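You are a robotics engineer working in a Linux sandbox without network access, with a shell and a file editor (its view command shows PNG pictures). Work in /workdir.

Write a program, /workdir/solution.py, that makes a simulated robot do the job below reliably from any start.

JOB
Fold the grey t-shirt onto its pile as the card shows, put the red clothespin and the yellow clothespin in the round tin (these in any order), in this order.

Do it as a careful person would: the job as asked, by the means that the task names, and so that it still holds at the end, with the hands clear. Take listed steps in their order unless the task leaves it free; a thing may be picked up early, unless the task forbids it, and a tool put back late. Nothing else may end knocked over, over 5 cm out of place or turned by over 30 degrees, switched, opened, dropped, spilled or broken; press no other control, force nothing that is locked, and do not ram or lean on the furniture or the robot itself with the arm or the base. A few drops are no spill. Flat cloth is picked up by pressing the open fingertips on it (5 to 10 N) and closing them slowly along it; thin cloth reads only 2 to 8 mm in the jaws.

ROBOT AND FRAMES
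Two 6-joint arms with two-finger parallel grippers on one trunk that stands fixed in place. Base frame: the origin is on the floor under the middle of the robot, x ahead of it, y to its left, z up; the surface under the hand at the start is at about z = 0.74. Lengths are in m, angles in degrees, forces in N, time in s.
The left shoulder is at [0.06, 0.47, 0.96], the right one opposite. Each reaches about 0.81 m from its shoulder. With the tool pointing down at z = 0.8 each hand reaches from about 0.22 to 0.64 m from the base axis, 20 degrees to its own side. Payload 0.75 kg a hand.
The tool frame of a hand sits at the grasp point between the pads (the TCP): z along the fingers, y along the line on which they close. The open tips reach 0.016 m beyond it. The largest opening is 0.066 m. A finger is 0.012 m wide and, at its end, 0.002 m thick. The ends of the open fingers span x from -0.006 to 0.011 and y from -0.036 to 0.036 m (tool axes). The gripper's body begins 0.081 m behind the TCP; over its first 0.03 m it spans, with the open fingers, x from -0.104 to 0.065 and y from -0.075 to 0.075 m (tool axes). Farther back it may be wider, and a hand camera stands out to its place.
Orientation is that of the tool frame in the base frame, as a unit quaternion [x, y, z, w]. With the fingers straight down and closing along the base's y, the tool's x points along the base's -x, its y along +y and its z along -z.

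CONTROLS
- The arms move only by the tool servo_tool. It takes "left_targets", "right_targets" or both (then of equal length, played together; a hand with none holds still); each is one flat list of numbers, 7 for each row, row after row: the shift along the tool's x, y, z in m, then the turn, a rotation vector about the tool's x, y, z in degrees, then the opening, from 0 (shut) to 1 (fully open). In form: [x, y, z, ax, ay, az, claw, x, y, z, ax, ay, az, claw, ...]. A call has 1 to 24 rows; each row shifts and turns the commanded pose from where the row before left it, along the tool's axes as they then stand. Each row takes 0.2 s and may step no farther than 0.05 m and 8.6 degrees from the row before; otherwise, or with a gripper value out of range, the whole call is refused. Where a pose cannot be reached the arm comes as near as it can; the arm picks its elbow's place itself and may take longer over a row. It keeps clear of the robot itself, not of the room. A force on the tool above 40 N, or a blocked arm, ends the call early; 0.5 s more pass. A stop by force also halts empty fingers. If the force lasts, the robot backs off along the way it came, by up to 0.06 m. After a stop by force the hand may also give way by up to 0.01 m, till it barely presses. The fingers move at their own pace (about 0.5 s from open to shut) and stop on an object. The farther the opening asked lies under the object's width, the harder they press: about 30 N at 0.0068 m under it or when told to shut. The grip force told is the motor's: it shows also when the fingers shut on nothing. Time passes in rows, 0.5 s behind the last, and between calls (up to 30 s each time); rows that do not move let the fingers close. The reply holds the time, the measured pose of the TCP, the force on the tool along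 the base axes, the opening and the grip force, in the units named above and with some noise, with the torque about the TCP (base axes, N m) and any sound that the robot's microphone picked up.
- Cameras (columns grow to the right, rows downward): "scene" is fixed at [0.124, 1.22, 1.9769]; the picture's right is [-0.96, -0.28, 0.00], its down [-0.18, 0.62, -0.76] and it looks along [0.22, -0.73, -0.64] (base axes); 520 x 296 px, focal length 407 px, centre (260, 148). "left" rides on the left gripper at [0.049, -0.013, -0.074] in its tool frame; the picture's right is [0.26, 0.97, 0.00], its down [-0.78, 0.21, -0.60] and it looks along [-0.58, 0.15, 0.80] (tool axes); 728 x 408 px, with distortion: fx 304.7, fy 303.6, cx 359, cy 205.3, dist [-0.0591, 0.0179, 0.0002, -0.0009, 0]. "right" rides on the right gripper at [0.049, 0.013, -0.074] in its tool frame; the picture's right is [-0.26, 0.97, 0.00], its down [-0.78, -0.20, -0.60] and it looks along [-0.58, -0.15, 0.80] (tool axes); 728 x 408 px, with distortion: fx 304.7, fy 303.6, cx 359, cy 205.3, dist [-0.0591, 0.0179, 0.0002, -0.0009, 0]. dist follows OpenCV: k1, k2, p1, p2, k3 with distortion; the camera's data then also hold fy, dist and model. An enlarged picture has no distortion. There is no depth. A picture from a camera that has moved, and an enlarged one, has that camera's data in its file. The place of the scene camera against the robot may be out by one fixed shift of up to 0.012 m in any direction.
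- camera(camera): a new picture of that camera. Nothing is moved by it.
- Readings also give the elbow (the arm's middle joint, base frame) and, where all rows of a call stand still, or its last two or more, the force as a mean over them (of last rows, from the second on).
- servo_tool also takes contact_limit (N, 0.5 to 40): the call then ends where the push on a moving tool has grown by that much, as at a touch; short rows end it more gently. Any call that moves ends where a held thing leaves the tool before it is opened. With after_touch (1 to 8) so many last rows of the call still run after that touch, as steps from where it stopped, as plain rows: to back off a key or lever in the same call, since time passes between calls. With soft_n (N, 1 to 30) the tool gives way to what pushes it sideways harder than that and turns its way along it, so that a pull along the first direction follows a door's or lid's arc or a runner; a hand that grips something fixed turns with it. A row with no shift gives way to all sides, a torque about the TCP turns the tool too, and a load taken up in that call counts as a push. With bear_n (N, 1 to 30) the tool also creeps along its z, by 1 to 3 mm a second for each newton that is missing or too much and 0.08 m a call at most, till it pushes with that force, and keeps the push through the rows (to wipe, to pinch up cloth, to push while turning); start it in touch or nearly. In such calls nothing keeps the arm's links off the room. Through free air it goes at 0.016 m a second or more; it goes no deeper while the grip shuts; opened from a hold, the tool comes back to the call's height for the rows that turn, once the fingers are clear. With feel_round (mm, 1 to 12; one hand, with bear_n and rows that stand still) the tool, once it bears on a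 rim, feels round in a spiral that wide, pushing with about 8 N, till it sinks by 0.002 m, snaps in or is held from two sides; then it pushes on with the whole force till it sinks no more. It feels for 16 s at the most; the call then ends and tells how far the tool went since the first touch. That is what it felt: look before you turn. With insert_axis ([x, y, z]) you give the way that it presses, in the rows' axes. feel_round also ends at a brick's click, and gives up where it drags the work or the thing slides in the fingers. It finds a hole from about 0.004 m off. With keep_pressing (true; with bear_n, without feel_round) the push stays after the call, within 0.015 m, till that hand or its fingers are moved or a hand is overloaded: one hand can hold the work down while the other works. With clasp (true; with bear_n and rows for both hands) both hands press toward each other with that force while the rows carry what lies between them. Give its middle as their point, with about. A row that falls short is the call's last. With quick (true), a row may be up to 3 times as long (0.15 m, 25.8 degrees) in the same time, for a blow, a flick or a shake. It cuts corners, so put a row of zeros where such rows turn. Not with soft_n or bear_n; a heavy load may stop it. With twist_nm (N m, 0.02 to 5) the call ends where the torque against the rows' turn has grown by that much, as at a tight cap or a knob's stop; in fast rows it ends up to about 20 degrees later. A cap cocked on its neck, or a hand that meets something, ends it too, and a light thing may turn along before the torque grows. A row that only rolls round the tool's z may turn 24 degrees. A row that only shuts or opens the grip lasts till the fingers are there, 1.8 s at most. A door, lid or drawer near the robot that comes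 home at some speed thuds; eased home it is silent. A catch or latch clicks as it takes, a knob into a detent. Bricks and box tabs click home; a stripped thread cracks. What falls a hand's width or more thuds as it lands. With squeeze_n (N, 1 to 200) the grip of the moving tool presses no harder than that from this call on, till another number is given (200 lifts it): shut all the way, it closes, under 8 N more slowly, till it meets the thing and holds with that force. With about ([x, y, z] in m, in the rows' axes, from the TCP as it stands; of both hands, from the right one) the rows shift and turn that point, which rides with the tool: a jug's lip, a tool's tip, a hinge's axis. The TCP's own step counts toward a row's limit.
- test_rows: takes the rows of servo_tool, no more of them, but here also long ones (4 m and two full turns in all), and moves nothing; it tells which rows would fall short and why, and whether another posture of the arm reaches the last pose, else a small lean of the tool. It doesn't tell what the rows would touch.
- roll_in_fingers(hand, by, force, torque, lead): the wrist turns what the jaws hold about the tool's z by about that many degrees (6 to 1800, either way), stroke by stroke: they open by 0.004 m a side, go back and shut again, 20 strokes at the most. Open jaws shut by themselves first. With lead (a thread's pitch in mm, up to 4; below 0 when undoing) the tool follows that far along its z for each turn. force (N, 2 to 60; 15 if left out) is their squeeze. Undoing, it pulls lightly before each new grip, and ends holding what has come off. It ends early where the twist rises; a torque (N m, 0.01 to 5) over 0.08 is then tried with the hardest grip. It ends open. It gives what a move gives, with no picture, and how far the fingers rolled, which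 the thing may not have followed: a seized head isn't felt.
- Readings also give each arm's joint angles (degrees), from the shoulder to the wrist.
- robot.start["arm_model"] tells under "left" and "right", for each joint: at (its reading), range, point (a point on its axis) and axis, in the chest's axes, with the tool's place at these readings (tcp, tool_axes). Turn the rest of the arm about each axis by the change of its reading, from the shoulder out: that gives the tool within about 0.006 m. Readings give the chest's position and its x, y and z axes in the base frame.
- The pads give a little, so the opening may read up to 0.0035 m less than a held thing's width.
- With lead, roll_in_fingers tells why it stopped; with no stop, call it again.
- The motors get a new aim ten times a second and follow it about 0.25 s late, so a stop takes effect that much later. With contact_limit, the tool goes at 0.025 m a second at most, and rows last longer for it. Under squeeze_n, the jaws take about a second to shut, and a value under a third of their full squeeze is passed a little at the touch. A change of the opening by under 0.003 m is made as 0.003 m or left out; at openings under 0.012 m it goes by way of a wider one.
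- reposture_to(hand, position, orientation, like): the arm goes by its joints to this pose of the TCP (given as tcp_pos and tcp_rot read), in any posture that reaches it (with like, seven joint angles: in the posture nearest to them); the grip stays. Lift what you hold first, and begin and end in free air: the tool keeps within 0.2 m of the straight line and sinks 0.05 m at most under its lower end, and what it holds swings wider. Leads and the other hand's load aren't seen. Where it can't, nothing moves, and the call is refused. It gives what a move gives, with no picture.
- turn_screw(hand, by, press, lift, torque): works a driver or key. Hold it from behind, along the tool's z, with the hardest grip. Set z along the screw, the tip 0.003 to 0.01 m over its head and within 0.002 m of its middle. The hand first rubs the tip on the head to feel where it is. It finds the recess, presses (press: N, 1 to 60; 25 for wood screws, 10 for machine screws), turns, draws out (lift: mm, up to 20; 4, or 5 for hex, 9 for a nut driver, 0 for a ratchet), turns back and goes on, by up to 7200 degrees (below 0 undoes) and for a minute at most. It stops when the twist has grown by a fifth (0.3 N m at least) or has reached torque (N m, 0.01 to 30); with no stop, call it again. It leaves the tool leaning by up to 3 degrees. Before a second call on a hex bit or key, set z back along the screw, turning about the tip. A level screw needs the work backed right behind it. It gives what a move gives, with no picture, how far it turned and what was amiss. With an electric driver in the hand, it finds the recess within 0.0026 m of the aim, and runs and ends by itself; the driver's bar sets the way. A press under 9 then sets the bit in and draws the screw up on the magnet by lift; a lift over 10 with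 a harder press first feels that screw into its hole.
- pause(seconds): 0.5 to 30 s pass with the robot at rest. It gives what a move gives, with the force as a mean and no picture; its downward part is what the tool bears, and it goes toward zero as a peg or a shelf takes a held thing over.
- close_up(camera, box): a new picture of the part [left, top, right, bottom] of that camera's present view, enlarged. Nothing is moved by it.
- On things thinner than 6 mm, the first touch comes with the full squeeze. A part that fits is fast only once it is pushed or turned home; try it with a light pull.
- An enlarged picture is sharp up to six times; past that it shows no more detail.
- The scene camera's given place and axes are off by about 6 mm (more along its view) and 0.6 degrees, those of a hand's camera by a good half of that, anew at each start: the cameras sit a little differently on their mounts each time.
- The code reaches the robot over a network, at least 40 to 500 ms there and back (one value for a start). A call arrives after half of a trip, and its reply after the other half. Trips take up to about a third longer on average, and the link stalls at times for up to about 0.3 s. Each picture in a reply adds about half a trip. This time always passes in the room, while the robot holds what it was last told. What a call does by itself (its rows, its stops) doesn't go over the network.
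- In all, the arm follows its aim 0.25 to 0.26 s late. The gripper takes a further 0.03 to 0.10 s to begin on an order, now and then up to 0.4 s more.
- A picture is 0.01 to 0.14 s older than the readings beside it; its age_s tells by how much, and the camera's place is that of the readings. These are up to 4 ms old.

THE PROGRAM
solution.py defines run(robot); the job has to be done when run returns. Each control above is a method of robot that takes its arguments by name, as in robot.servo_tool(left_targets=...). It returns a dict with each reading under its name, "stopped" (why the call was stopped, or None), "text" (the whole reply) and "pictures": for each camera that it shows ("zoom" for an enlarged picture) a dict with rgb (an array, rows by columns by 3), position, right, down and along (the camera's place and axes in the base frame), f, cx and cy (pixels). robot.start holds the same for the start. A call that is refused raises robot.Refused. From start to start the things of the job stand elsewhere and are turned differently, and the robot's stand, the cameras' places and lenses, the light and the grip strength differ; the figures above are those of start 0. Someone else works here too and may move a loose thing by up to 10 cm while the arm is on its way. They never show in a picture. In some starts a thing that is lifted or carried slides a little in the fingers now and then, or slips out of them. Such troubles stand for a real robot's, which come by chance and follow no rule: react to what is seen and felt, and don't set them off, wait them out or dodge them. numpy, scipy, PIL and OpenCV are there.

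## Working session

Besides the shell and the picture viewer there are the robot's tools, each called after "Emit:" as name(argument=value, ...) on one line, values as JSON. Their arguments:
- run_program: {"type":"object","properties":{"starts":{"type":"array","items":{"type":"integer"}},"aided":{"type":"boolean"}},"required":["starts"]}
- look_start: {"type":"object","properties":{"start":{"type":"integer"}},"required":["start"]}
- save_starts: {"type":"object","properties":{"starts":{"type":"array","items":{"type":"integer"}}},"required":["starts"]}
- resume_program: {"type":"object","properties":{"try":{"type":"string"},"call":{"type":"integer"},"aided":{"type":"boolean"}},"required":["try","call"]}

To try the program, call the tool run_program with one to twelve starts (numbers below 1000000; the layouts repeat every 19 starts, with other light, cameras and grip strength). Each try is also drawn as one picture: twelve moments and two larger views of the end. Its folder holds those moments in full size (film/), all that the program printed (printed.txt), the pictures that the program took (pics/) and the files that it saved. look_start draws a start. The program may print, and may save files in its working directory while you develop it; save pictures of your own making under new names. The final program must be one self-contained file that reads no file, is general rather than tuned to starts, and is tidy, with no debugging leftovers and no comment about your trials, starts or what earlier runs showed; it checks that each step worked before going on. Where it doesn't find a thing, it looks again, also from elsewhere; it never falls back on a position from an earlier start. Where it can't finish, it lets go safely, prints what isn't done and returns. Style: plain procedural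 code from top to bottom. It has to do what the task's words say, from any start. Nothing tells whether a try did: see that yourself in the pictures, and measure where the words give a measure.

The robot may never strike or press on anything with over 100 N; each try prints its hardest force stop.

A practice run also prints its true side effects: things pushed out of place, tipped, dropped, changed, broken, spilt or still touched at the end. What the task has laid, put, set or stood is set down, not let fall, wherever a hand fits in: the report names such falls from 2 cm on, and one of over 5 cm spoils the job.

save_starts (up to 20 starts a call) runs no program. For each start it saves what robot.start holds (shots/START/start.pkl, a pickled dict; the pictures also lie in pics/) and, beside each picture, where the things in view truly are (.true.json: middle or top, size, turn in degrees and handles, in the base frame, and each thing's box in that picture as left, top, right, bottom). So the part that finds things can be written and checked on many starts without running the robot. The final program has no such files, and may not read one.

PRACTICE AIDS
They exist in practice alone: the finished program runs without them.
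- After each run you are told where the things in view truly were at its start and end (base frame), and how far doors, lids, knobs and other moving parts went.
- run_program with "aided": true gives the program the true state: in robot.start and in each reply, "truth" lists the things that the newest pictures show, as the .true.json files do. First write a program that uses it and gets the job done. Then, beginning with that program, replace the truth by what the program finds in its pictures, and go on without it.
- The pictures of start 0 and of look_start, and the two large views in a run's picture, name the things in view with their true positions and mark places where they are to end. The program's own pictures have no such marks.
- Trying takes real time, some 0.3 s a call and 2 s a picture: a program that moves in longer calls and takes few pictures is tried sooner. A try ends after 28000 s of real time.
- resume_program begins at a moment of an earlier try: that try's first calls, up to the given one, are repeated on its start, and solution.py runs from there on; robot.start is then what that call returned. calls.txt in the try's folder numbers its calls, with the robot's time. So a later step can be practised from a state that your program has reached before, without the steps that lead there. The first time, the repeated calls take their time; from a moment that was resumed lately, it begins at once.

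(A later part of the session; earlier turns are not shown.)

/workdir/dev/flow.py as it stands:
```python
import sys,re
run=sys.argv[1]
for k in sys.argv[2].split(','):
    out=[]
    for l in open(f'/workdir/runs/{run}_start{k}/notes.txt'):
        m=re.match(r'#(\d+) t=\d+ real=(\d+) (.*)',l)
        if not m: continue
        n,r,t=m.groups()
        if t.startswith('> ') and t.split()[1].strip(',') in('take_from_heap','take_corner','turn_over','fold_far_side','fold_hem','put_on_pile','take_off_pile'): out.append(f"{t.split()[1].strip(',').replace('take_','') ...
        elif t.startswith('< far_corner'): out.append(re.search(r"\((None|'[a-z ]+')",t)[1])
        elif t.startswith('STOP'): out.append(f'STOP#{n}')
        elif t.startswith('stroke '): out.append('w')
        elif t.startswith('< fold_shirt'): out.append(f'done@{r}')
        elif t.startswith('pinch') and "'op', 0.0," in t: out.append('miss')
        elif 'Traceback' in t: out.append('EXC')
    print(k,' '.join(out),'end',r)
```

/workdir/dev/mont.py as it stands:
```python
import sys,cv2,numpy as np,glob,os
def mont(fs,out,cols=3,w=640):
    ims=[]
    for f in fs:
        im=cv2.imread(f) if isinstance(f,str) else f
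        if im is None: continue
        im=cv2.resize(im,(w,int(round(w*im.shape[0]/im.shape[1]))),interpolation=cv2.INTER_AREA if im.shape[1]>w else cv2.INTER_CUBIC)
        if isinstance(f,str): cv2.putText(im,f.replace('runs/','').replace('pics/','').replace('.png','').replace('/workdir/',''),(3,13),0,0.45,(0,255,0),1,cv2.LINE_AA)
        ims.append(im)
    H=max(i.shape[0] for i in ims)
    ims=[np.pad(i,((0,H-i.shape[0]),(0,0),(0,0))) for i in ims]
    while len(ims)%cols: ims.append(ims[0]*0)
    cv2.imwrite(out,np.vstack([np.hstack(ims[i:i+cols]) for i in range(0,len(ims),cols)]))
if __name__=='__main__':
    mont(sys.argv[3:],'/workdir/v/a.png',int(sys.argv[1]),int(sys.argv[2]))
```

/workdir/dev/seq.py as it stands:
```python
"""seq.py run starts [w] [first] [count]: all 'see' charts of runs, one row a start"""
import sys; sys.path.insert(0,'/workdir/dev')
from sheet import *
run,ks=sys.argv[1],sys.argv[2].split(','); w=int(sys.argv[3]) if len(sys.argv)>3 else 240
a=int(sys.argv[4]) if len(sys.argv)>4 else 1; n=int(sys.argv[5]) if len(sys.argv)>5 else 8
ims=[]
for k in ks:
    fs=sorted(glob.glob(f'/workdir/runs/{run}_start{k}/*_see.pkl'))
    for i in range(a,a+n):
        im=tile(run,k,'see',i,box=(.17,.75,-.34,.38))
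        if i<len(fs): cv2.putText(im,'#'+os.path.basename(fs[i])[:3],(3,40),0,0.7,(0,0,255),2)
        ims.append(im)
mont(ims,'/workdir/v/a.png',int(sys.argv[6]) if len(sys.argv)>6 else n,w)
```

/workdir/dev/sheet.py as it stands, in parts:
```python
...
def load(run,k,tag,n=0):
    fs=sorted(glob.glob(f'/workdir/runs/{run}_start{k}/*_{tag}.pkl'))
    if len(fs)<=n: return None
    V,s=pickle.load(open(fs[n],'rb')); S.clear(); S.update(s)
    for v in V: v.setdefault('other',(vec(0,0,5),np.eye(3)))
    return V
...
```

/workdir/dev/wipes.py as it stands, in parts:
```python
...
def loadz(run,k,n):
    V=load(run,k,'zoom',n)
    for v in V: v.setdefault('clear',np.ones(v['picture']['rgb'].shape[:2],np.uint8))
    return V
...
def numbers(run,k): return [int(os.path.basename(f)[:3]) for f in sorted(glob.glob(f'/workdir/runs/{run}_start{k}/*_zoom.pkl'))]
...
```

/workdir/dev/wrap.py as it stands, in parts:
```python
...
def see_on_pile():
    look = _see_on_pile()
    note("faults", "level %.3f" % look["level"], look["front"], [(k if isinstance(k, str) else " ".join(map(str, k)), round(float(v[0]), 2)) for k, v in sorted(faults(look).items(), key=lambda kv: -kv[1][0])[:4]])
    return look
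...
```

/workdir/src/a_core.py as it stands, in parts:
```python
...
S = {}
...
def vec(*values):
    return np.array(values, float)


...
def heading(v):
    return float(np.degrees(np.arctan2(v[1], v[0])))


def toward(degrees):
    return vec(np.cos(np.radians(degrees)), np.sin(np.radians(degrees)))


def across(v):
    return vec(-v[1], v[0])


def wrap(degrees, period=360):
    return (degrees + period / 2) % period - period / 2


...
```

```bash
cd /workdir; python dev/flow.py 026 22,23,26,29,30,31,36,38,43,46,54,56; for k in 22 23 26 29 30 31 36 38 43 46 54 56; do echo $k $(grep "worst" runs/026_start$k/notes.txt | sed 's/.*worst//' | cut -c1-5) $(grep " faults " runs/026_start$k/notes.txt | tail -1 | sed 's/.*faults//'); done; python dev/mont.py 4 400 $(for k in 22 23 26 29 30 31 36 38 43 46 54 56; do ls runs/026_start$k/*_pile.jpg | tail -1; done)
```

```text
22 from_heap@291 'hem' turn_over@1605 far_side@1816 hem@2025 put_on_pile@2260 w w w w w w w w done@2996 STOP#286 end 3150
23 from_heap@312 'hem' turn_over@1575 turn_over@1789 STOP#130 turn_over@1962 corner@2118 'other sleeve' STOP#182 turn_over@2829 turn_over@3016 STOP#210 far_side@3155 hem@3231 put_on_pile@3338 w w w w w w done@3723 end 3839
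26 from_heap@469 STOP#124 'hem' STOP#135 turn_over@1780 far_side@1970 hem@2100 put_on_pile@2297 w w w w w w w w done@3123 end 3238
29 from_heap@309 STOP#89 'hem' turn_over@1552 far_side@1745 hem@1889 put_on_pile@2080 w w w w w w w w w done@2860 end 3050
30 from_heap@285 'hem' corner@1684 'other sleeve' STOP#127 corner@2647 'other sleeve' STOP#161 corner@3295 'other sleeve' turn_over@3759 turn_over@3885 turn_over@4016 far_side@4167 hem@4277 put_on_pile@4447 EXC end 4594
31 from_heap@276 'other sleeve' turn_over@1756 turn_over@2021 far_side@2300 hem@2470 put_on_pile@2741 w w w w w w w w w w w w done@3425 end 3510
36 from_heap@341 'hem' turn_over@1686 far_side@1911 hem@2090 put_on_pile@2269 w w w w w w w w w w w done@3024 end 3140
38 from_heap@238 'hem' turn_over@1657 far_side@1919 hem@2075 put_on_pile@2266 w w w w w w w w done@2901 end 2997
43 from_heap@350 STOP#84 'other sleeve' turn_over@1641 STOP#127 turn_over@1876 STOP#141 turn_over@2062 turn_over@2272 turn_over@2524 STOP#181 corner@2810 STOP#194 'other sleeve' STOP#218 turn_over@3299 far_side@3427 hem@3508 put_on_pile@3625 w w w w w w w done@4019 end 4194
46 from_heap@402 'other sleeve' STOP#125 turn_over@1641 turn_over@1830 STOP#149 far_side@2101 hem@2218 put_on_pile@2492 w w w w w w w done@3154 STOP#315 end 3331
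54 from_heap@261 'hem' turn_over@1612 STOP#104 far_side@1840 hem@2030 put_on_pile@2325 w w w w w w w w done@3006 end 3112
56 from_heap@248 'hem' turn_over@1683 far_side@1911 STOP#115 hem@2031 put_on_pile@2229 w w w w w w w w w w done@3023 end 3124
22 0.79 0.79 level 0.028 True [('long 0.045 -0.126', 0.8), ('short -0.104 0.05', 0.7), ('long -0.045 -0.126', 0.7), ('long -0.104 -0.055', 0.6)]
23 0.98 0.98 level 0.030 True [('print', 0.98), ('bump', 0.63), ('short -0.104 0.05', 0.6), ('short -0.045 -0.126', 0.6)]
26 0.60 0.60 level 0.028 True [('aside 0.08', 0.6), ('short -0.104 0.05', 0.6), ('long 0.045 -0.126', 0.6), ('long -0.045 -0.126', 0.5)]
29 0.99 0.99 level 0.028 True [('long 0.045 -0.126', 1.0), ('short -0.104 0.05', 0.7), ('long -0.104 -0.055', 0.7), ('print', 0.64)]
30
31 0.99 0.99 level 0.027 True [('long 0.045 -0.126', 1.0), ('along', 0.74), ('short -0.104 0.05', 0.7), ('print', 0.65)]
36 1.19 1.19 level 0.026 True [('long 0.045 -0.126', 1.2), ('long -0.045 -0.126', 1.1), ('along', 0.88), ('print', 0.53)]
38 1.00 1.00 level 0.026 True [('long 0.045 -0.126', 1.01), ('long -0.045 -0.126', 1.01), ('print', 0.85), ('aside 0.08', 0.67)]
43 1.09 1.09 level 0.028 True [('long 0.045 -0.126', 1.1), ('long -0.045 -0.126', 0.9), ('along', 0.67), ('short -0.104 0.05', 0.6)]
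46 0.79 0.79 level 0.026 True [('long 0.045 -0.126', 0.8), ('short -0.104 0.05', 0.7), ('aside -0.07', 0.58), ('long -0.104 -0.055', 0.4)]
54 0.99 0.99 level 0.028 True [('long -0.045 -0.126', 1.0), ('long 0.045 -0.126', 0.8), ('aside -0.07', 0.68), ('bump', 0.63)]
56 0.99 0.99 level 0.026 True [('long 0.045 -0.126', 1.0), ('long -0.045 -0.126', 0.8), ('long -0.104 -0.055', 0.7), ('bump', 0.53)]ls: cannot access 'runs/026_start30/*_pile.jpg': No such file or directory
```

View /workdir/v/a.png

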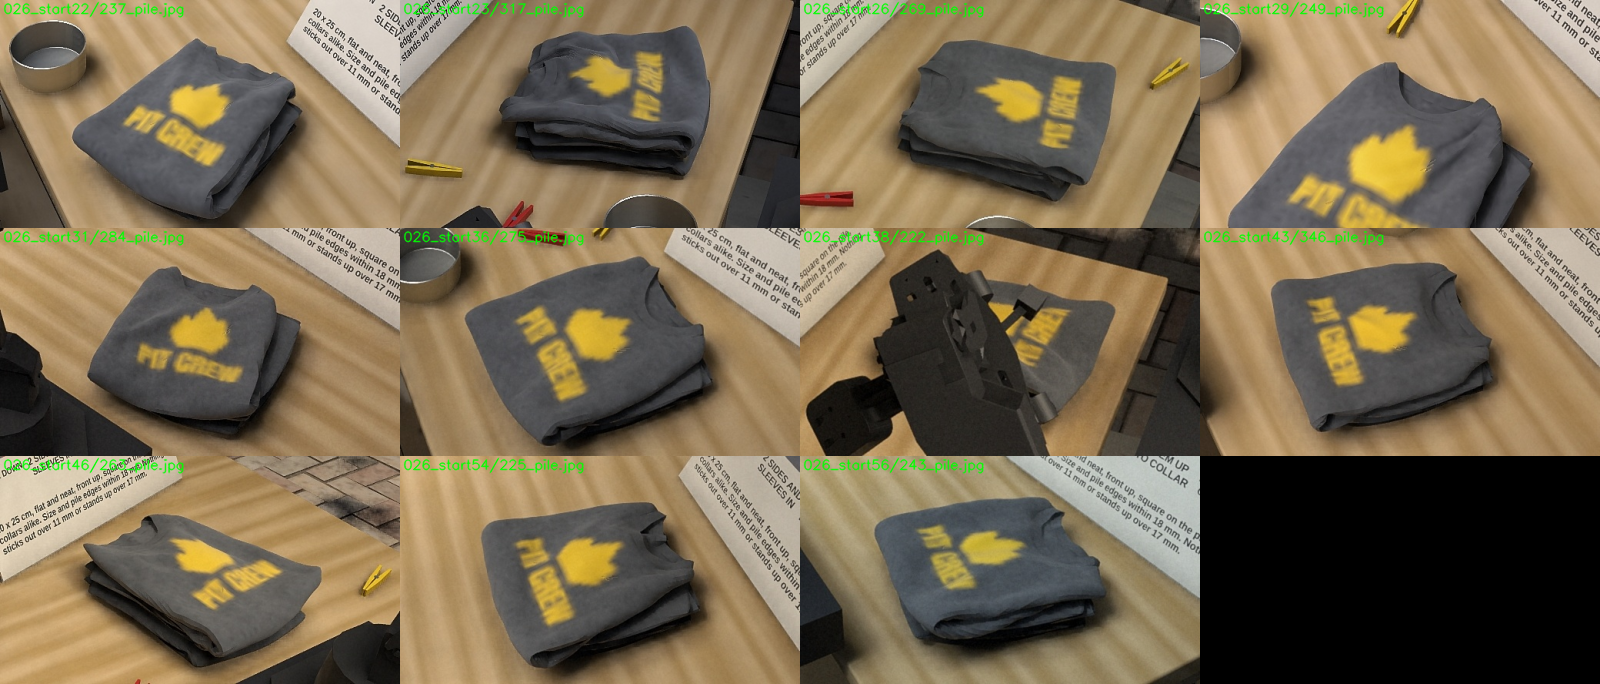

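```bash
cd /workdir; grep " pile {" runs/026_start36/notes.txt | tail -1; cat /tmp/e.py | head -50; cat /tmp/h.py; python dev/wipes.py 026 22,23,26,29,31,36,38,43,46,54,56 ends 6 both
```

```text
#274 t=570 real=3023 pile {'centre': [0.437, -0.617, 0.794], 'corners': [[0.339, -0.725, 0.807], [0.572, -0.696, 0.788], [0.575, -0.531, 0.796], [0.323, -0.52, 0.794]], 'top_z': 0.822, 'own_corners': [[0.516, -0.566, 0.786], [0.536, -0.666, 0.79], [0.487, -0.586, 0.8], [0.457, -0.61, 0.797]], 'lies_open': 0.29, 'neck': [0.576, -0.607, 0.783]}
import sys,glob,os,re; sys.path.insert(0,'/workdir/dev')
from wipes import *
run=sys.argv[1]; ims=[]
for k in sys.argv[2].split(','):
    n=len(numbers(run,k))-1; V=loadz(run,k,n)
    im=V[1]['picture']['rgb'][...,::-1]; im=(255*(im/255)**.75).astype(np.uint8)[:, 130:600].copy(); cv2.putText(im,k,(4,24),0,.9,(0,0,255),2); ims.append(im)
    t=[t for t in S.get('truth',[]) if t['name']=='grey t-shirt']
    if t: print(k,{a:b for a,b in t[0].items() if a in('top_z','size','lies_open')})
mont(ims,'/workdir/v/a.png',4,390)
import sys,glob,os,re; sys.path.insert(0,'/workdir/dev')
from big import *
run=sys.argv[1]; ims=[]
for k in sys.argv[2].split(','):
    t=open(f'/workdir/runs/{run}_start{k}/notes.txt').read()
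    a=int(re.search(r'#(\d+) .*> put_on_pile',t)[1]); b=int(re.search(r'#(\d+) .*< put_on_pile',t)[1])
    fs=[f for f in sorted(glob.glob(f'/workdir/runs/{run}_start{k}/*.jpg')) if a<int(os.path.basename(f)[:3])<=b]
    n=len(glob.glob(f'/workdir/runs/{run}_start{k}/*_see.pkl'))
    V=load(run,k,'see',n-1); im=fine(V,(.24,.52,-.14,.24),TABLE+.016); cv2.putText(im,k,(40,40),0,1.2,(0,0,255),2); ims.append(im)
    ims+=[cv2.imread(f) for f in fs[-3:]]
mont(ims,'/workdir/v/a.png',4,390)
```

View /workdir/v/a.png

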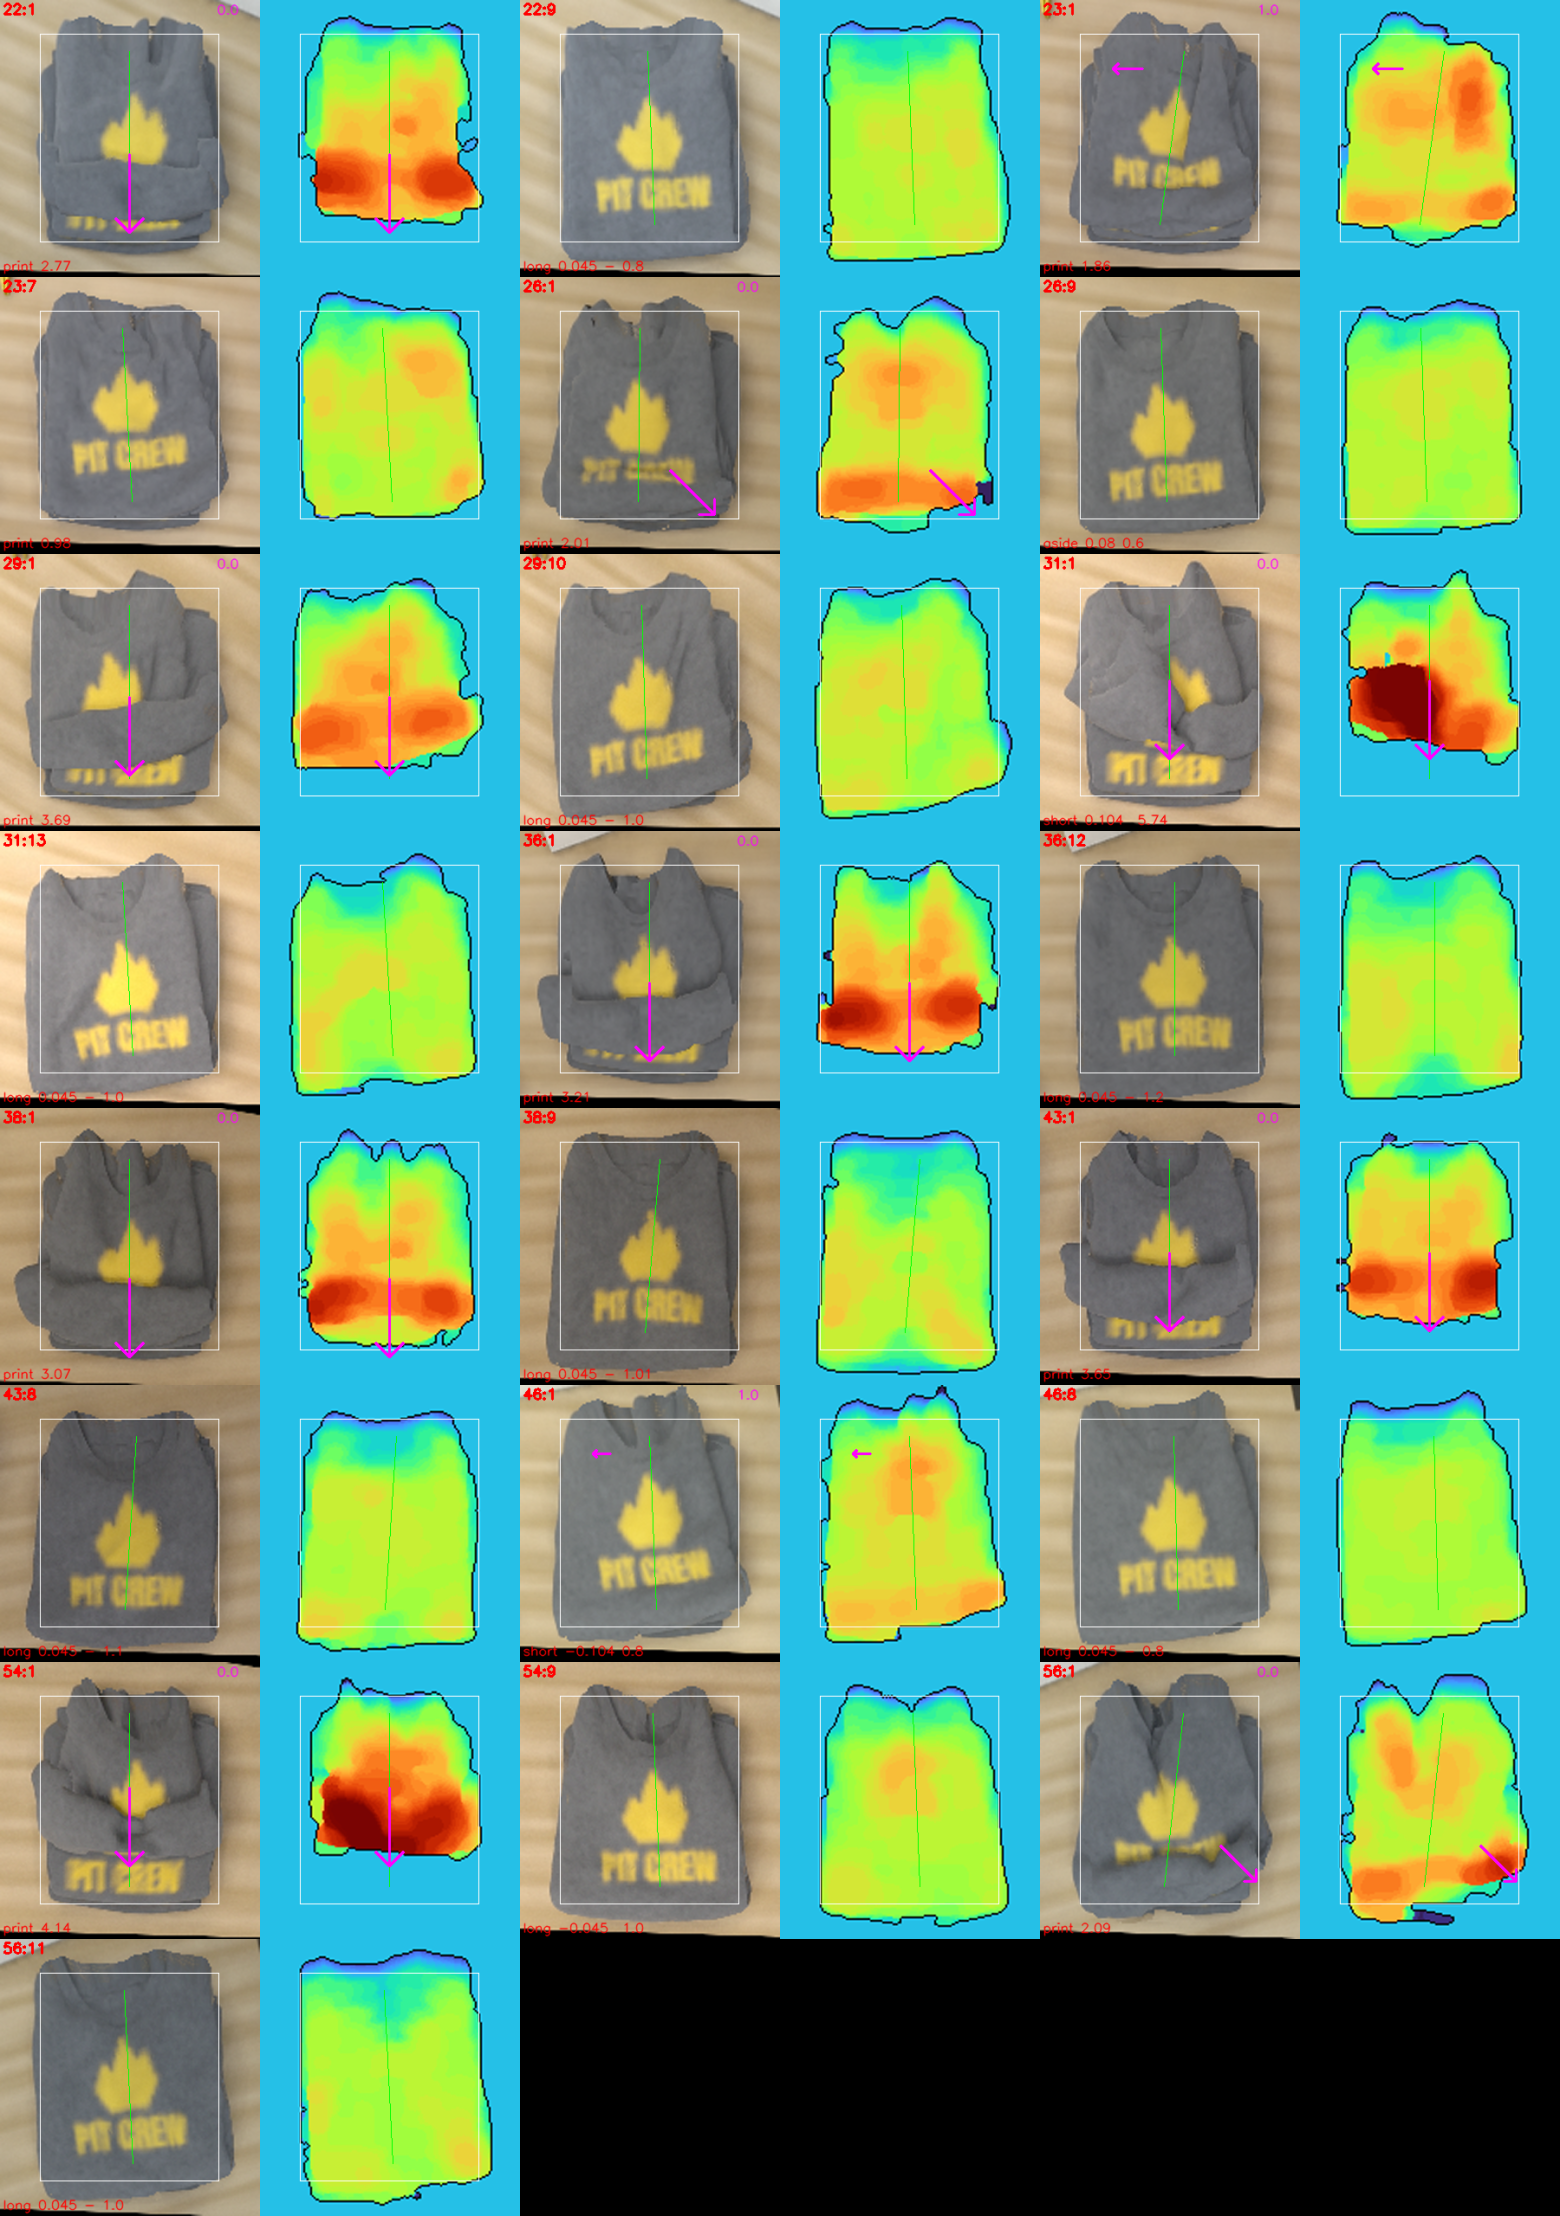

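```bash
cd /workdir; cat > /tmp/tr.py <<'E'
import sys,glob,os,re,ast; sys.path.insert(0,'/workdir/dev')
from wipes import *
def piles(k):
    T={}
    for f in glob.glob(f'/workdir/shots/{int(k)%19}/pics/*.true.json')+glob.glob(f'/workdir/runs/*_start{k}/log.pkl'):
        if f.endswith('json'): L=[json.load(open(f))['things']]
        else: L=[e[2].get('truth') or [] for e in pickle.load(open(f,'rb'))]
        for ts in L:
            for t in ts:
                if t['name'].startswith('folded'): T[round(t['centre'][2],2)]=t
    return T
run=sys.argv[1]
for k in sys.argv[2].split(','):
    P=piles(k); top=P[max(P)]
    if k==sys.argv[2].split(',')[0]: print(P)
    n=len(numbers(run,k))-1; V=loadz(run,k,n)
    t=[t for t in S.get('truth',[]) if t['name']=='grey t-shirt'][0]
    u=toward(top['yaw']+90 if 'yaw' in top else top['turn']+90); c=vec(*top['centre'][:2])
    f=lambda p:np.round(1000*vec((vec(*p[:2])-c)@across(u),(vec(*p[:2])-c)@u)).astype(int)
    look=see_on_pile.__globals__
    globals()['pile_views']=lambda:V
    txt=open(f'/workdir/runs/{run}_start{k}/notes.txt').read(); box=re.findall(r'box_of (L.*)',txt)[-1]
    print(k,'mid',f(t['centre']),'corn',*[f(p) for p in t['corners']],'neck',f(t['neck']),'hem',*[f(p) for p in t['own_corners'][:2]],'top %.3f'%t['top_z'],'mine',f(S['pile']['middle']),round(wrap(heading(S['pile']['collar'])-heading(u))),box)
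E
python /tmp/tr.py 026 22,23,26,29,31,36,38,43,46,54,56
```

```text
{0.77: {'name': 'folded grey t-shirt', 'centre': [0.432, -0.616, 0.771], 'size': [0.215, 0.244, 0.021], 'yaw': -65.0, 'tilt': 0, 'foot_top_z': [0.761, 0.781]}, 0.75: {'name': 'folded grey t-shirt', 'centre': [0.429, -0.613, 0.75], 'size': [0.215, 0.244, 0.021], 'yaw': -68.0, 'tilt': 0, 'foot_top_z': [0.738, 0.762]}}
22 mid [ -3 -26] corn [-108 -126] [-83 106] [ 89 121] [  98 -135] neck [ 10 120] hem [22 42] [-41  45] top 0.816 mine [0 4] -1 L 0.253 W 0.206 F 0.93
23 mid [ 3 -4] corn [-105  -90] [-78 101] [ 82 134] [  98 -111] neck [  1 117] hem [92 90] [-37  83] top 0.830 mine [-4 -9] -1 L 0.251 W 0.210 F 0.92
26 mid [  3 -23] corn [-104 -121] [-73 102] [ 84 115] [  96 -133] neck [ 30 110] hem [21 77] [-39  79] top 0.814 mine [ 5 -3] 1 L 0.238 W 0.209 F 0.92
29 mid [ 14 -25] corn [-105 -104] [-43 118] [ 88 124] [ 101 -143] neck [ 31 112] hem [39 57] [-12  80] top 0.818 mine [-4  2] 0 L 0.248 W 0.214 F 0.92
31 mid [ 19 -32] corn [ -98 -120] [-54 100] [ 87 111] [ 105 -147] neck [ 34 102] hem [71 62] [-31  68] top 0.819 mine [-1 -9] -1 L 0.246 W 0.221 F 0.90
36 mid [  6 -34] corn [-109 -125] [-64 106] [101  97] [  94 -155] neck [ 25 103] hem [62 41] [-36  68] top 0.822 mine [-2 -6] 2 L 0.250 W 0.216 F 0.93
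38 mid [  9 -35] corn [-77 104] [ 89 109] [ 110 -138] [ -95 -138] neck [  7 112] hem [88 59] [-19  50] top 0.820 mine [-1 -1] 0 L 0.250 W 0.213 F 0.93
43 mid [  4 -31] corn [-76 105] [ 76 112] [ 106 -131] [ -98 -133] neck [  6 107] hem [20 66] [-55  59] top 0.818 mine [1 2] -1 L 0.245 W 0.208 F 0.93
46 mid [  5 -19] corn [-112 -106] [-63 122] [ 89 123] [  99 -138] neck [ 16 124] hem [52 58] [-16  81] top 0.816 mine [-3  0] -2 L 0.250 W 0.215 F 0.93
54 mid [ -2 -28] corn [-113 -124] [-58 114] [ 77 111] [  99 -130] neck [  3 103] hem [18 61] [-22  54] top 0.820 mine [0 1] 0 L 0.249 W 0.220 F 0.93
56 mid [ -2 -19] corn [-81 123] [106 110] [  86 -143] [-119 -107] neck [ 28 113] hem [51 60] [-62  88] top 0.820 mine [11 13] 2 L 0.248 W 0.222 F 0.91
```

```bash
cd /workdir; python dev/seq.py 026 23,43,30 260 4 12 6; for k in 23 43 30; do echo == $k; grep -E " fit |near_fold|turn_over|STOP|far_corner| lay " runs/026_start$k/notes.txt | grep -v "> near\|> far_c\|< turn" | sed -E "s/t=[0-9]+ real=[0-9]+ //; s/np.float64//g; s/array//g" | cut -c1-150 | awk '/far_corner/{print; next} /fit (12|13|14|3|4|5|6|-)[0-9] /{next} {print}'; done
```

```text
== 23
#80 fit 88 [0.62   0.3701] gap 0.0499 area 0.037 print 0.0008
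#101 lay (0.43504950250037067, (0.24, 0.31), (-0.07299999999999904)) True apart 0.428 [(0.0032, [1.9, -3.3, 3.9]), (0.0024, [3.6, 2.0, 3.4])]
#104 fit -51 [0.0913 0.0827] gap 0.0253 area 0.062 print 0.0023
#104 < far_corner ('hem', (0.004059197120089152))
#110 lay ((0.397), (0.27, 0.385), (-0.03299999999999903), True) True apart 0.384 [(0.0028, [2.1, -3.8, 5.2]), (0.0028, [2.4, 3.2, 4.1])]
#115 fit 94 [ 0.4    -0.2334] gap 0.0045 area 0.143 print 0.0046
#115 > turn_over, face up True
#121 lay (0.42849231235043056, (0.27, 0.385), 0.038, False) True apart 0.421 [(0.0032, [2.4, -0.5, 4.0]), (0.0021, [1.5, 2.7, 4.7])]
#127 fit 92 [ 0.384  -0.1819] gap 0.0089 area 0.125 print 0.0
#127 < near_fold None
#127 > turn_over, face up False
#130 STOP servo_tool stopped in row 9 (left hand): the held thing left the tool; the commanded pose is now the measured one t: 287.7 left_tcp_pos: [0.
#134 lay (0.4126905935810207, (0.27, 0.385), (-0.03299999999999903), False) True apart 0.406 [(0.0035, [1.8, -2.7, 4.4]), (0.0021, [0.8, 2.0, 4.2])]
#141 fit 90 [ 0.356 -0.242] gap 0.0054 area 0.127 print 0.0016
#141 > turn_over, face up True
#147 lay (0.42849231235043056, (0.27, 0.385), 0.038, False) True apart 0.423 [(0.0032, [2.3, -1.9, 4.5]), (0.0024, [0.8, 1.7, 3.8])]
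#154 fit 100 [ 0.3959 -0.1865] gap 0.0183 area 0.121 print 0.0
#154 < near_fold None
#168 lay (0.4766086503388217, (0.24, 0.31), (-0.03299999999999903)) True apart 0.472 [(0.0032, [2.7, -3.0, 3.7]), (0.0024, [2.6, 3.3, 2.9])]
#173 fit -48 [0.1661 0.1669] gap 0.025 area 0.101 print 0.0009
#173 < far_corner ('other sleeve', (0.00862400947322924))
#182 STOP servo_tool stopped in row 8 (right hand): the force on the tool passed its limit at 40 N (the readings are from after the stop); the command
#187 lay ((0.4229374366556574), (0.27, 0.385), (-0.03299999999999903), True) True apart 0.418 [(0.0042, [2.7, -2.2, 5.1]), (0.0014, [1.4, 2.5, 4.0])]
#194 fit 98 [ 0.416  -0.2238] gap 0.0031 area 0.14 print 0.0
#194 > turn_over, face up False
#200 lay (0.42849231235043056, (0.27, 0.385), (-0.03299999999999903), False) True apart 0.423 [(0.0035, [1.5, -2.2, 4.6]), (0.0032, [2.5, 2.3, 4.8])]
#207 fit 88 [ 0.364  -0.2619] gap 0.0024 area 0.139 print 0.0022
#207 > turn_over, face up True
#210 STOP servo_tool stopped in row 9 (right hand): the held thing left the tool; the commanded pose is now the measured one t: 477.4 left_tcp_pos: [0
#214 lay (0.42849231235043056, (0.27, 0.385), 0.038, False) True apart 0.423 [(0.0028, [1.9, -2.2, 4.4]), (0.0035, [0.8, 2.4, 3.6])]
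#221 fit 88 [ 0.364  -0.1899] gap 0.0017 area 0.129 print 0.0
#221 < near_fold [-0.0968 -0.107 ]
#221 < near_fold [-0.0968 -0.107 ]
#231 fit 100 [ 0.3119 -0.2025] gap 0.0146 area 0.085 print 0.0
#240 fit 70 [ 0.1333 -0.2521] gap 0.0217 area 0.048 print 0.0
== 43
#81 fit 72 [ 0.1329 -0.6307] gap 0.0143 area 0.036 print 0.0007
#84 STOP servo_tool stopped in row 9 (right hand): the held thing left the tool; the commanded pose is now the measured one t: 166.6 left_tcp_pos: [0.
#104 lay (0.45431573294299576, (0.24, 0.31), (-0.018999999999998983)) True apart 0.447 [(0.0031, [2.7, -3.1, 2.4]), (0.0026, [1.5, 2.0, 4.7])]
#108 fit -42 [0.1371 0.1539] gap 0.0201 area 0.09 print 0.0039
#108 < far_corner ('other sleeve', (0.012053514290389773))
#119 lay ((0.4349156997923515), (0.27, 0.385), (0.021000000000001018), True) True apart 0.430 [(0.0026, [1.8, -1.7, 3.7]), (0.0026, [0.1, 1.1, 4.8])]
#124 fit 100 [ 0.4239 -0.1945] gap 0.0081 area 0.134 print 0.0
#124 > turn_over, face up False
#127 STOP servo_tool stopped in row 9 (left hand): the held thing left the tool; the commanded pose is now the measured one t: 277.5 left_tcp_pos: [0.
#131 lay (0.423130851851031, (0.27, 0.385), (0.021000000000001018), False) True apart 0.417 [(0.0031, [1.2, -1.6, 5.0]), (0.0036, [2.1, 2.2, 4.0])]
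#138 fit 90 [ 0.352 -0.21 ] gap 0.0075 area 0.127 print 0.0025
#138 > turn_over, face up True
#141 STOP servo_tool stopped in row 9 (left hand): the held thing left the tool; the commanded pose is now the measured one t: 311.9 left_tcp_pos: [0.
#145 lay (0.4281672331220846, (0.27, 0.385), 0.038, False) True apart 0.421 [(0.0029, [2.1, -2.8, 4.6]), (0.0029, [2.6, 1.8, 5.0])]
#152 fit 96 [ 0.372  -0.1927] gap 0.0084 area 0.124 print 0.0
#152 < near_fold None
#152 > turn_over, face up False
#158 lay (0.42849231235043056, (0.27, 0.385), (0.021000000000001018), False) True apart 0.424 [(0.0034, [2.2, -2.0, 4.9]), (0.0031, [1.7, 1.8, 4.9])]
#165 fit 100 [ 0.3679 -0.2065] gap 0.0083 area 0.118 print 0.0011
#165 > turn_over, face up True
#171 lay (0.42849231235043056, (0.27, 0.385), 0.038, False) True apart 0.425 [(0.0031, [1.9, -1.6, 5.2]), (0.0029, [1.4, 2.2, 3.7])]
#178 fit 104 [ 0.3756 -0.1952] gap 0.0105 area 0.113 print 0.0003
#178 > turn_over, face up True
#181 STOP servo_tool stopped in row 8 (left hand): the held thing left the tool; the commanded pose is now the measured one t: 408.8 left_tcp_pos: [0.
#185 lay (0.42849231235043056, (0.27, 0.385), 0.038, False) True apart 0.426 [(0.0034, [1.8, -1.9, 5.2]), (0.0036, [1.6, 0.9, 3.8])]
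#192 fit 100 [ 0.3679 -0.1865] gap 0.0094 area 0.114 print 0.0004
#194 STOP servo_tool stopped in row 9 (left hand): the held thing left the tool; the commanded pose is now the measured one t: 440.1 left_tcp_pos: [0.
#206 lay (0.4877376029141818, (0.24, 0.31), (0.021000000000001018)) True apart 0.485 [(0.0029, [1.8, -1.8, 4.6]), (0.0034, [2.4, 0.7, 3.8])]
#210 fit -36 [0.1339 0.1512] gap 0.0252 area 0.105 print 0.0
#210 < far_corner ('other sleeve', (0.005064294176615363))
#218 STOP servo_tool stopped in row 9 (right hand): the force on the tool passed its limit at 40 N (the readings are from after the stop); the command
#223 lay ((0.40284251308908214), (0.27, 0.385), (0.021000000000001018), True) True apart 0.398 [(0.0029, [1.3, -2.4, 4.6]), (0.0023, [2.0, 2.3, 4.2])]
#230 fit 84 [ 0.368  -0.1567] gap 0.0054 area 0.138 print 0.0057
#230 > turn_over, face up True
#236 lay (0.42849231235043056, (0.27, 0.385), 0.038, False) True apart 0.424 [(0.0031, [1.5, -1.4, 4.9]), (0.0031, [2.5, 1.6, 4.0])]
#242 fit 88 [ 0.368  -0.1939] gap 0.0027 area 0.138 print 0.0
#242 < near_fold [-0.0975 -0.109 ]
#242 < near_fold [-0.0975 -0.109 ]
#252 fit 90 [ 0.3  -0.19] gap 0.0164 area 0.093 print 0.0
#261 fit 70 [ 0.1413 -0.2601] gap 0.0218 area 0.047 print 0.0
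== 30
#68 fit 86 [0.608  0.4066] gap 0.0514 area 0.039 print 0.0006
#89 lay (0.42772840030639586, (0.24, 0.31), (0.019999999999999997)) True apart 0.422 [(0.0026, [3.6, -2.6, 2.5]), (0.0026, [1.0, 2.2, 4.3])]
#92 fit -30 [0.0288 0.067 ] gap 0.0232 area 0.058 print 0.0015
#92 < far_corner ('hem', (0.012105125011341158))
#98 lay ((0.397), (0.27, 0.385), (0.06), True) True apart 0.389 [(0.0022, [2.1, -2.2, 4.1]), (0.003, [1.0, 1.7, 3.7])]
#103 fit 90 [ 0.38  -0.198] gap 0.0181 area 0.115 print 0.0033
#117 lay (0.4145050690884836, (0.24, 0.31), (0.06)) True apart 0.406 [(0.0037, [4.9, -3.9, 0.2]), (0.003, [4.0, 4.5, 1.5])]
#121 fit -51 [0.2153 0.3027] gap 0.0168 area 0.094 print 0.0
#121 < far_corner ('other sleeve', (0.007976741528555462))
#127 STOP servo_tool stopped in row 8 (right hand): the held thing left the tool; the commanded pose is now the measured one t: 306.2 left_tcp_pos: [0
#132 lay ((0.3761418650720319), (0.27, 0.385), (0.06), True) True apart 0.370 [(0.0037, [3.1, -3.4, 3.3]), (0.0048, [1.0, 3.1, 4.9])]
#137 fit 72 [ 0.2929 -0.1667] gap 0.023 area 0.109 print 0.0055
#151 lay (0.4403540668060735, (0.24, 0.31), (0.06)) True apart 0.437 [(0.003, [5.0, -3.0, 0.8]), (0.003, [1.7, 1.2, 3.5])]
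#154 fit -27 [0.1151 0.1644] gap 0.0243 area 0.085 print 0.0012
#154 < far_corner ('other sleeve', (0.014129971353531771))
#161 STOP servo_tool stopped in row 7 (right hand): the force on the tool passed its limit at 40 N (the readings are from after the stop); the command
#166 lay ((0.3963595340662146), (0.27, 0.385), (0.06), True) True apart 0.384 [(0.0037, [3.6, -3.8, 2.0]), (0.0026, [1.4, 3.8, 3.5])]
#170 fit 70 [ 0.2013 -0.0201] gap 0.0196 area 0.068 print 0.0
#184 lay (0.4367158862532329, (0.24, 0.31), (0.06)) True apart 0.432 [(0.0037, [3.7, -1.8, 3.3]), (0.0033, [1.3, 2.7, 2.1])]
#187 fit -51 [0.1913 0.2907] gap 0.0219 area 0.07 print 0.0
#187 < far_corner ('other sleeve', (0.012254330541996445))
#197 lay ((0.357147213803392), (0.27, 0.385), (0.06), True) True apart 0.352 [(0.003, [2.9, -1.9, 4.4]), (0.003, [0.8, 1.2, 4.3])]
#202 fit 90 [ 0.444 -0.13 ] gap 0.0047 area 0.154 print 0.0053
#202 > turn_over, face up True
#208 lay (0.4277791045216255, (0.27, 0.385), (0.06), False) True apart 0.416 [(0.003, [1.8, -3.9, 4.0]), (0.0037, [1.8, 4.0, 3.2])]
#215 fit 90 [ 0.396 -0.17 ] gap 0.0024 area 0.14 print 0.0
#215 > turn_over, face up False
#221 lay (0.42849231235043056, (0.27, 0.385), (0.06), False) True apart 0.421 [(0.0037, [3.3, -2.1, 4.8]), (0.003, [1.3, 1.2, 4.4])]
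#227 fit 88 [ 0.38   -0.1659] gap 0.0017 area 0.134 print 0.0019
#227 > turn_over, face up True
#233 lay (0.42849231235043056, (0.27, 0.385), (0.06), False) True apart 0.421 [(0.003, [4.5, -3.1, 3.3]), (0.003, [1.2, 2.0, 3.9])]
#239 fit 90 [ 0.388 -0.17 ] gap 0.0034 area 0.135 print 0.0
#239 < near_fold [-0.0959 -0.0961]
#239 < near_fold [-0.0959 -0.0961]
#248 fit 96 [ 0.336  -0.1607] gap 0.0169 area 0.096 print 0.0
#257 fit 70 [ 0.1693 -0.2601] gap 0.0224 area 0.051 print 0.0
```

View /workdir/v/a.png

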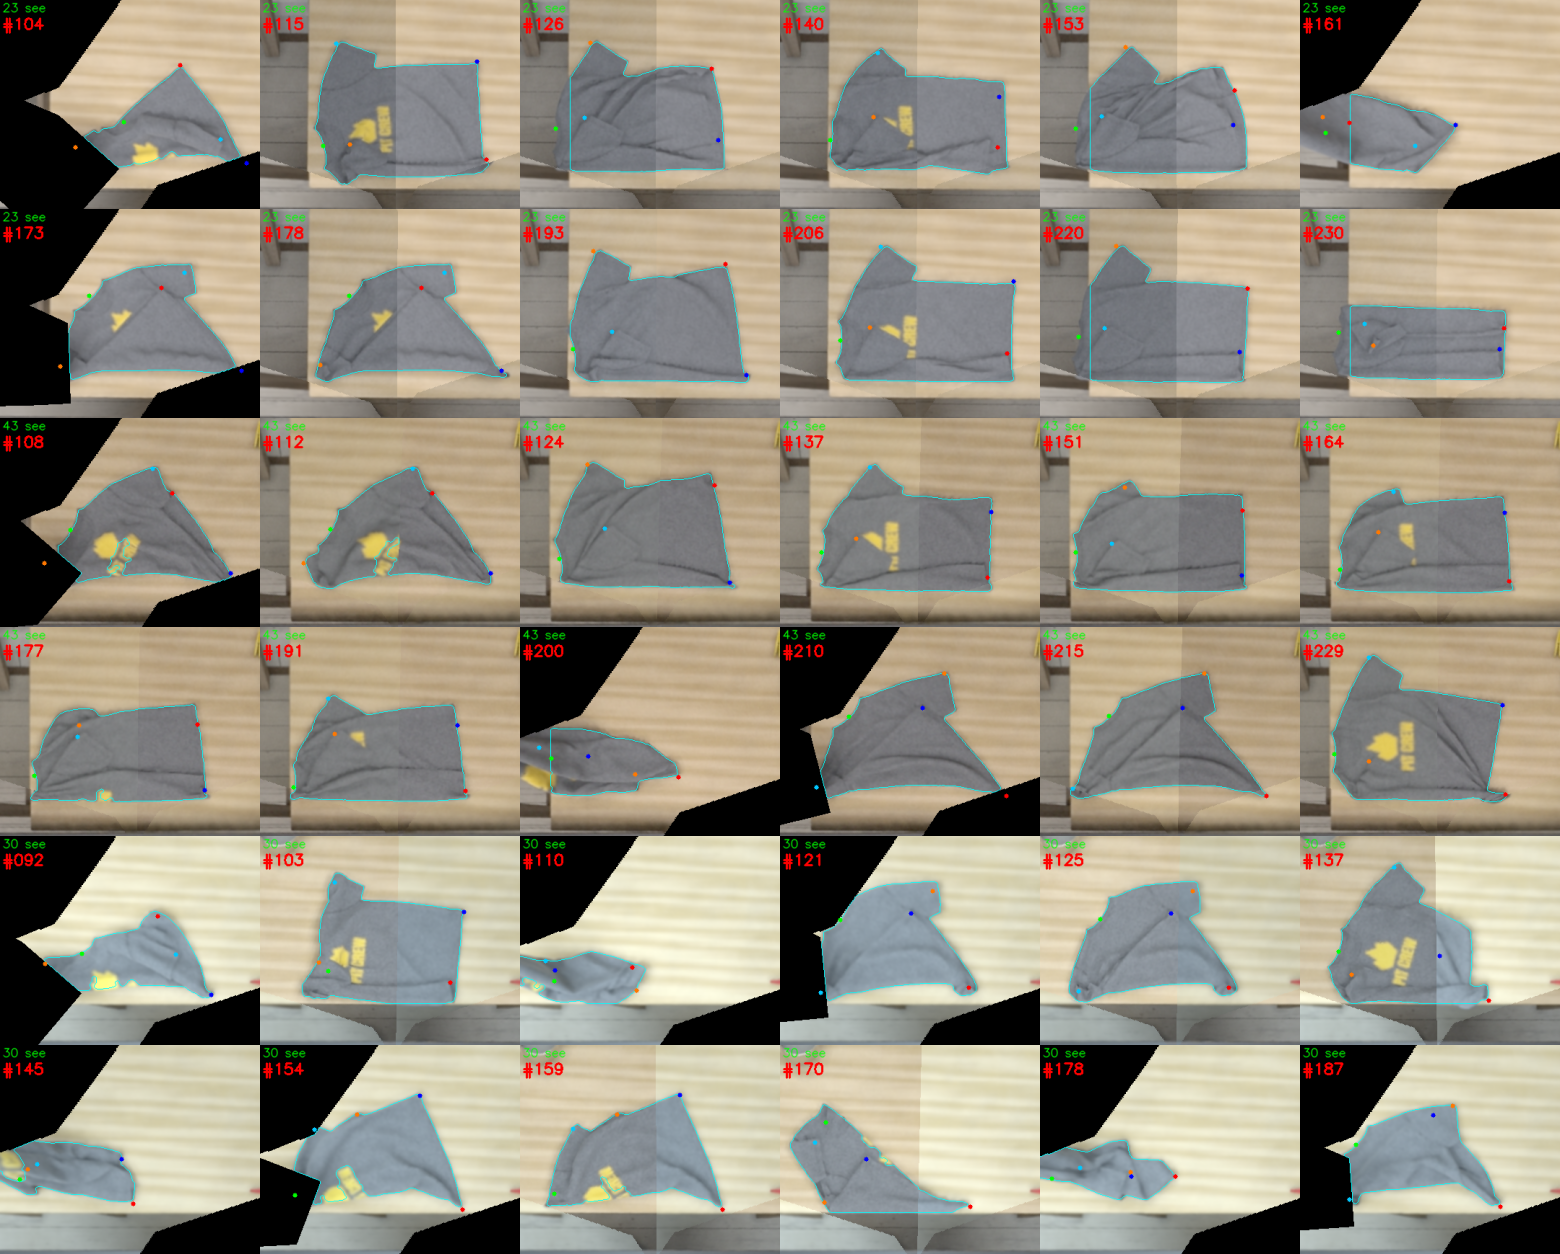

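```bash
cd /workdir; python dev/wipes.py 026 23 all 6 both; cp v/a.png v/b.png; python /tmp/e.py 026 22,23,26,29,31,36,38,43,46,54,56 >/dev/null; cp v/a.png v/c.png; python /tmp/h.py 026 23,31,54,46
```

```text
(no output)
```

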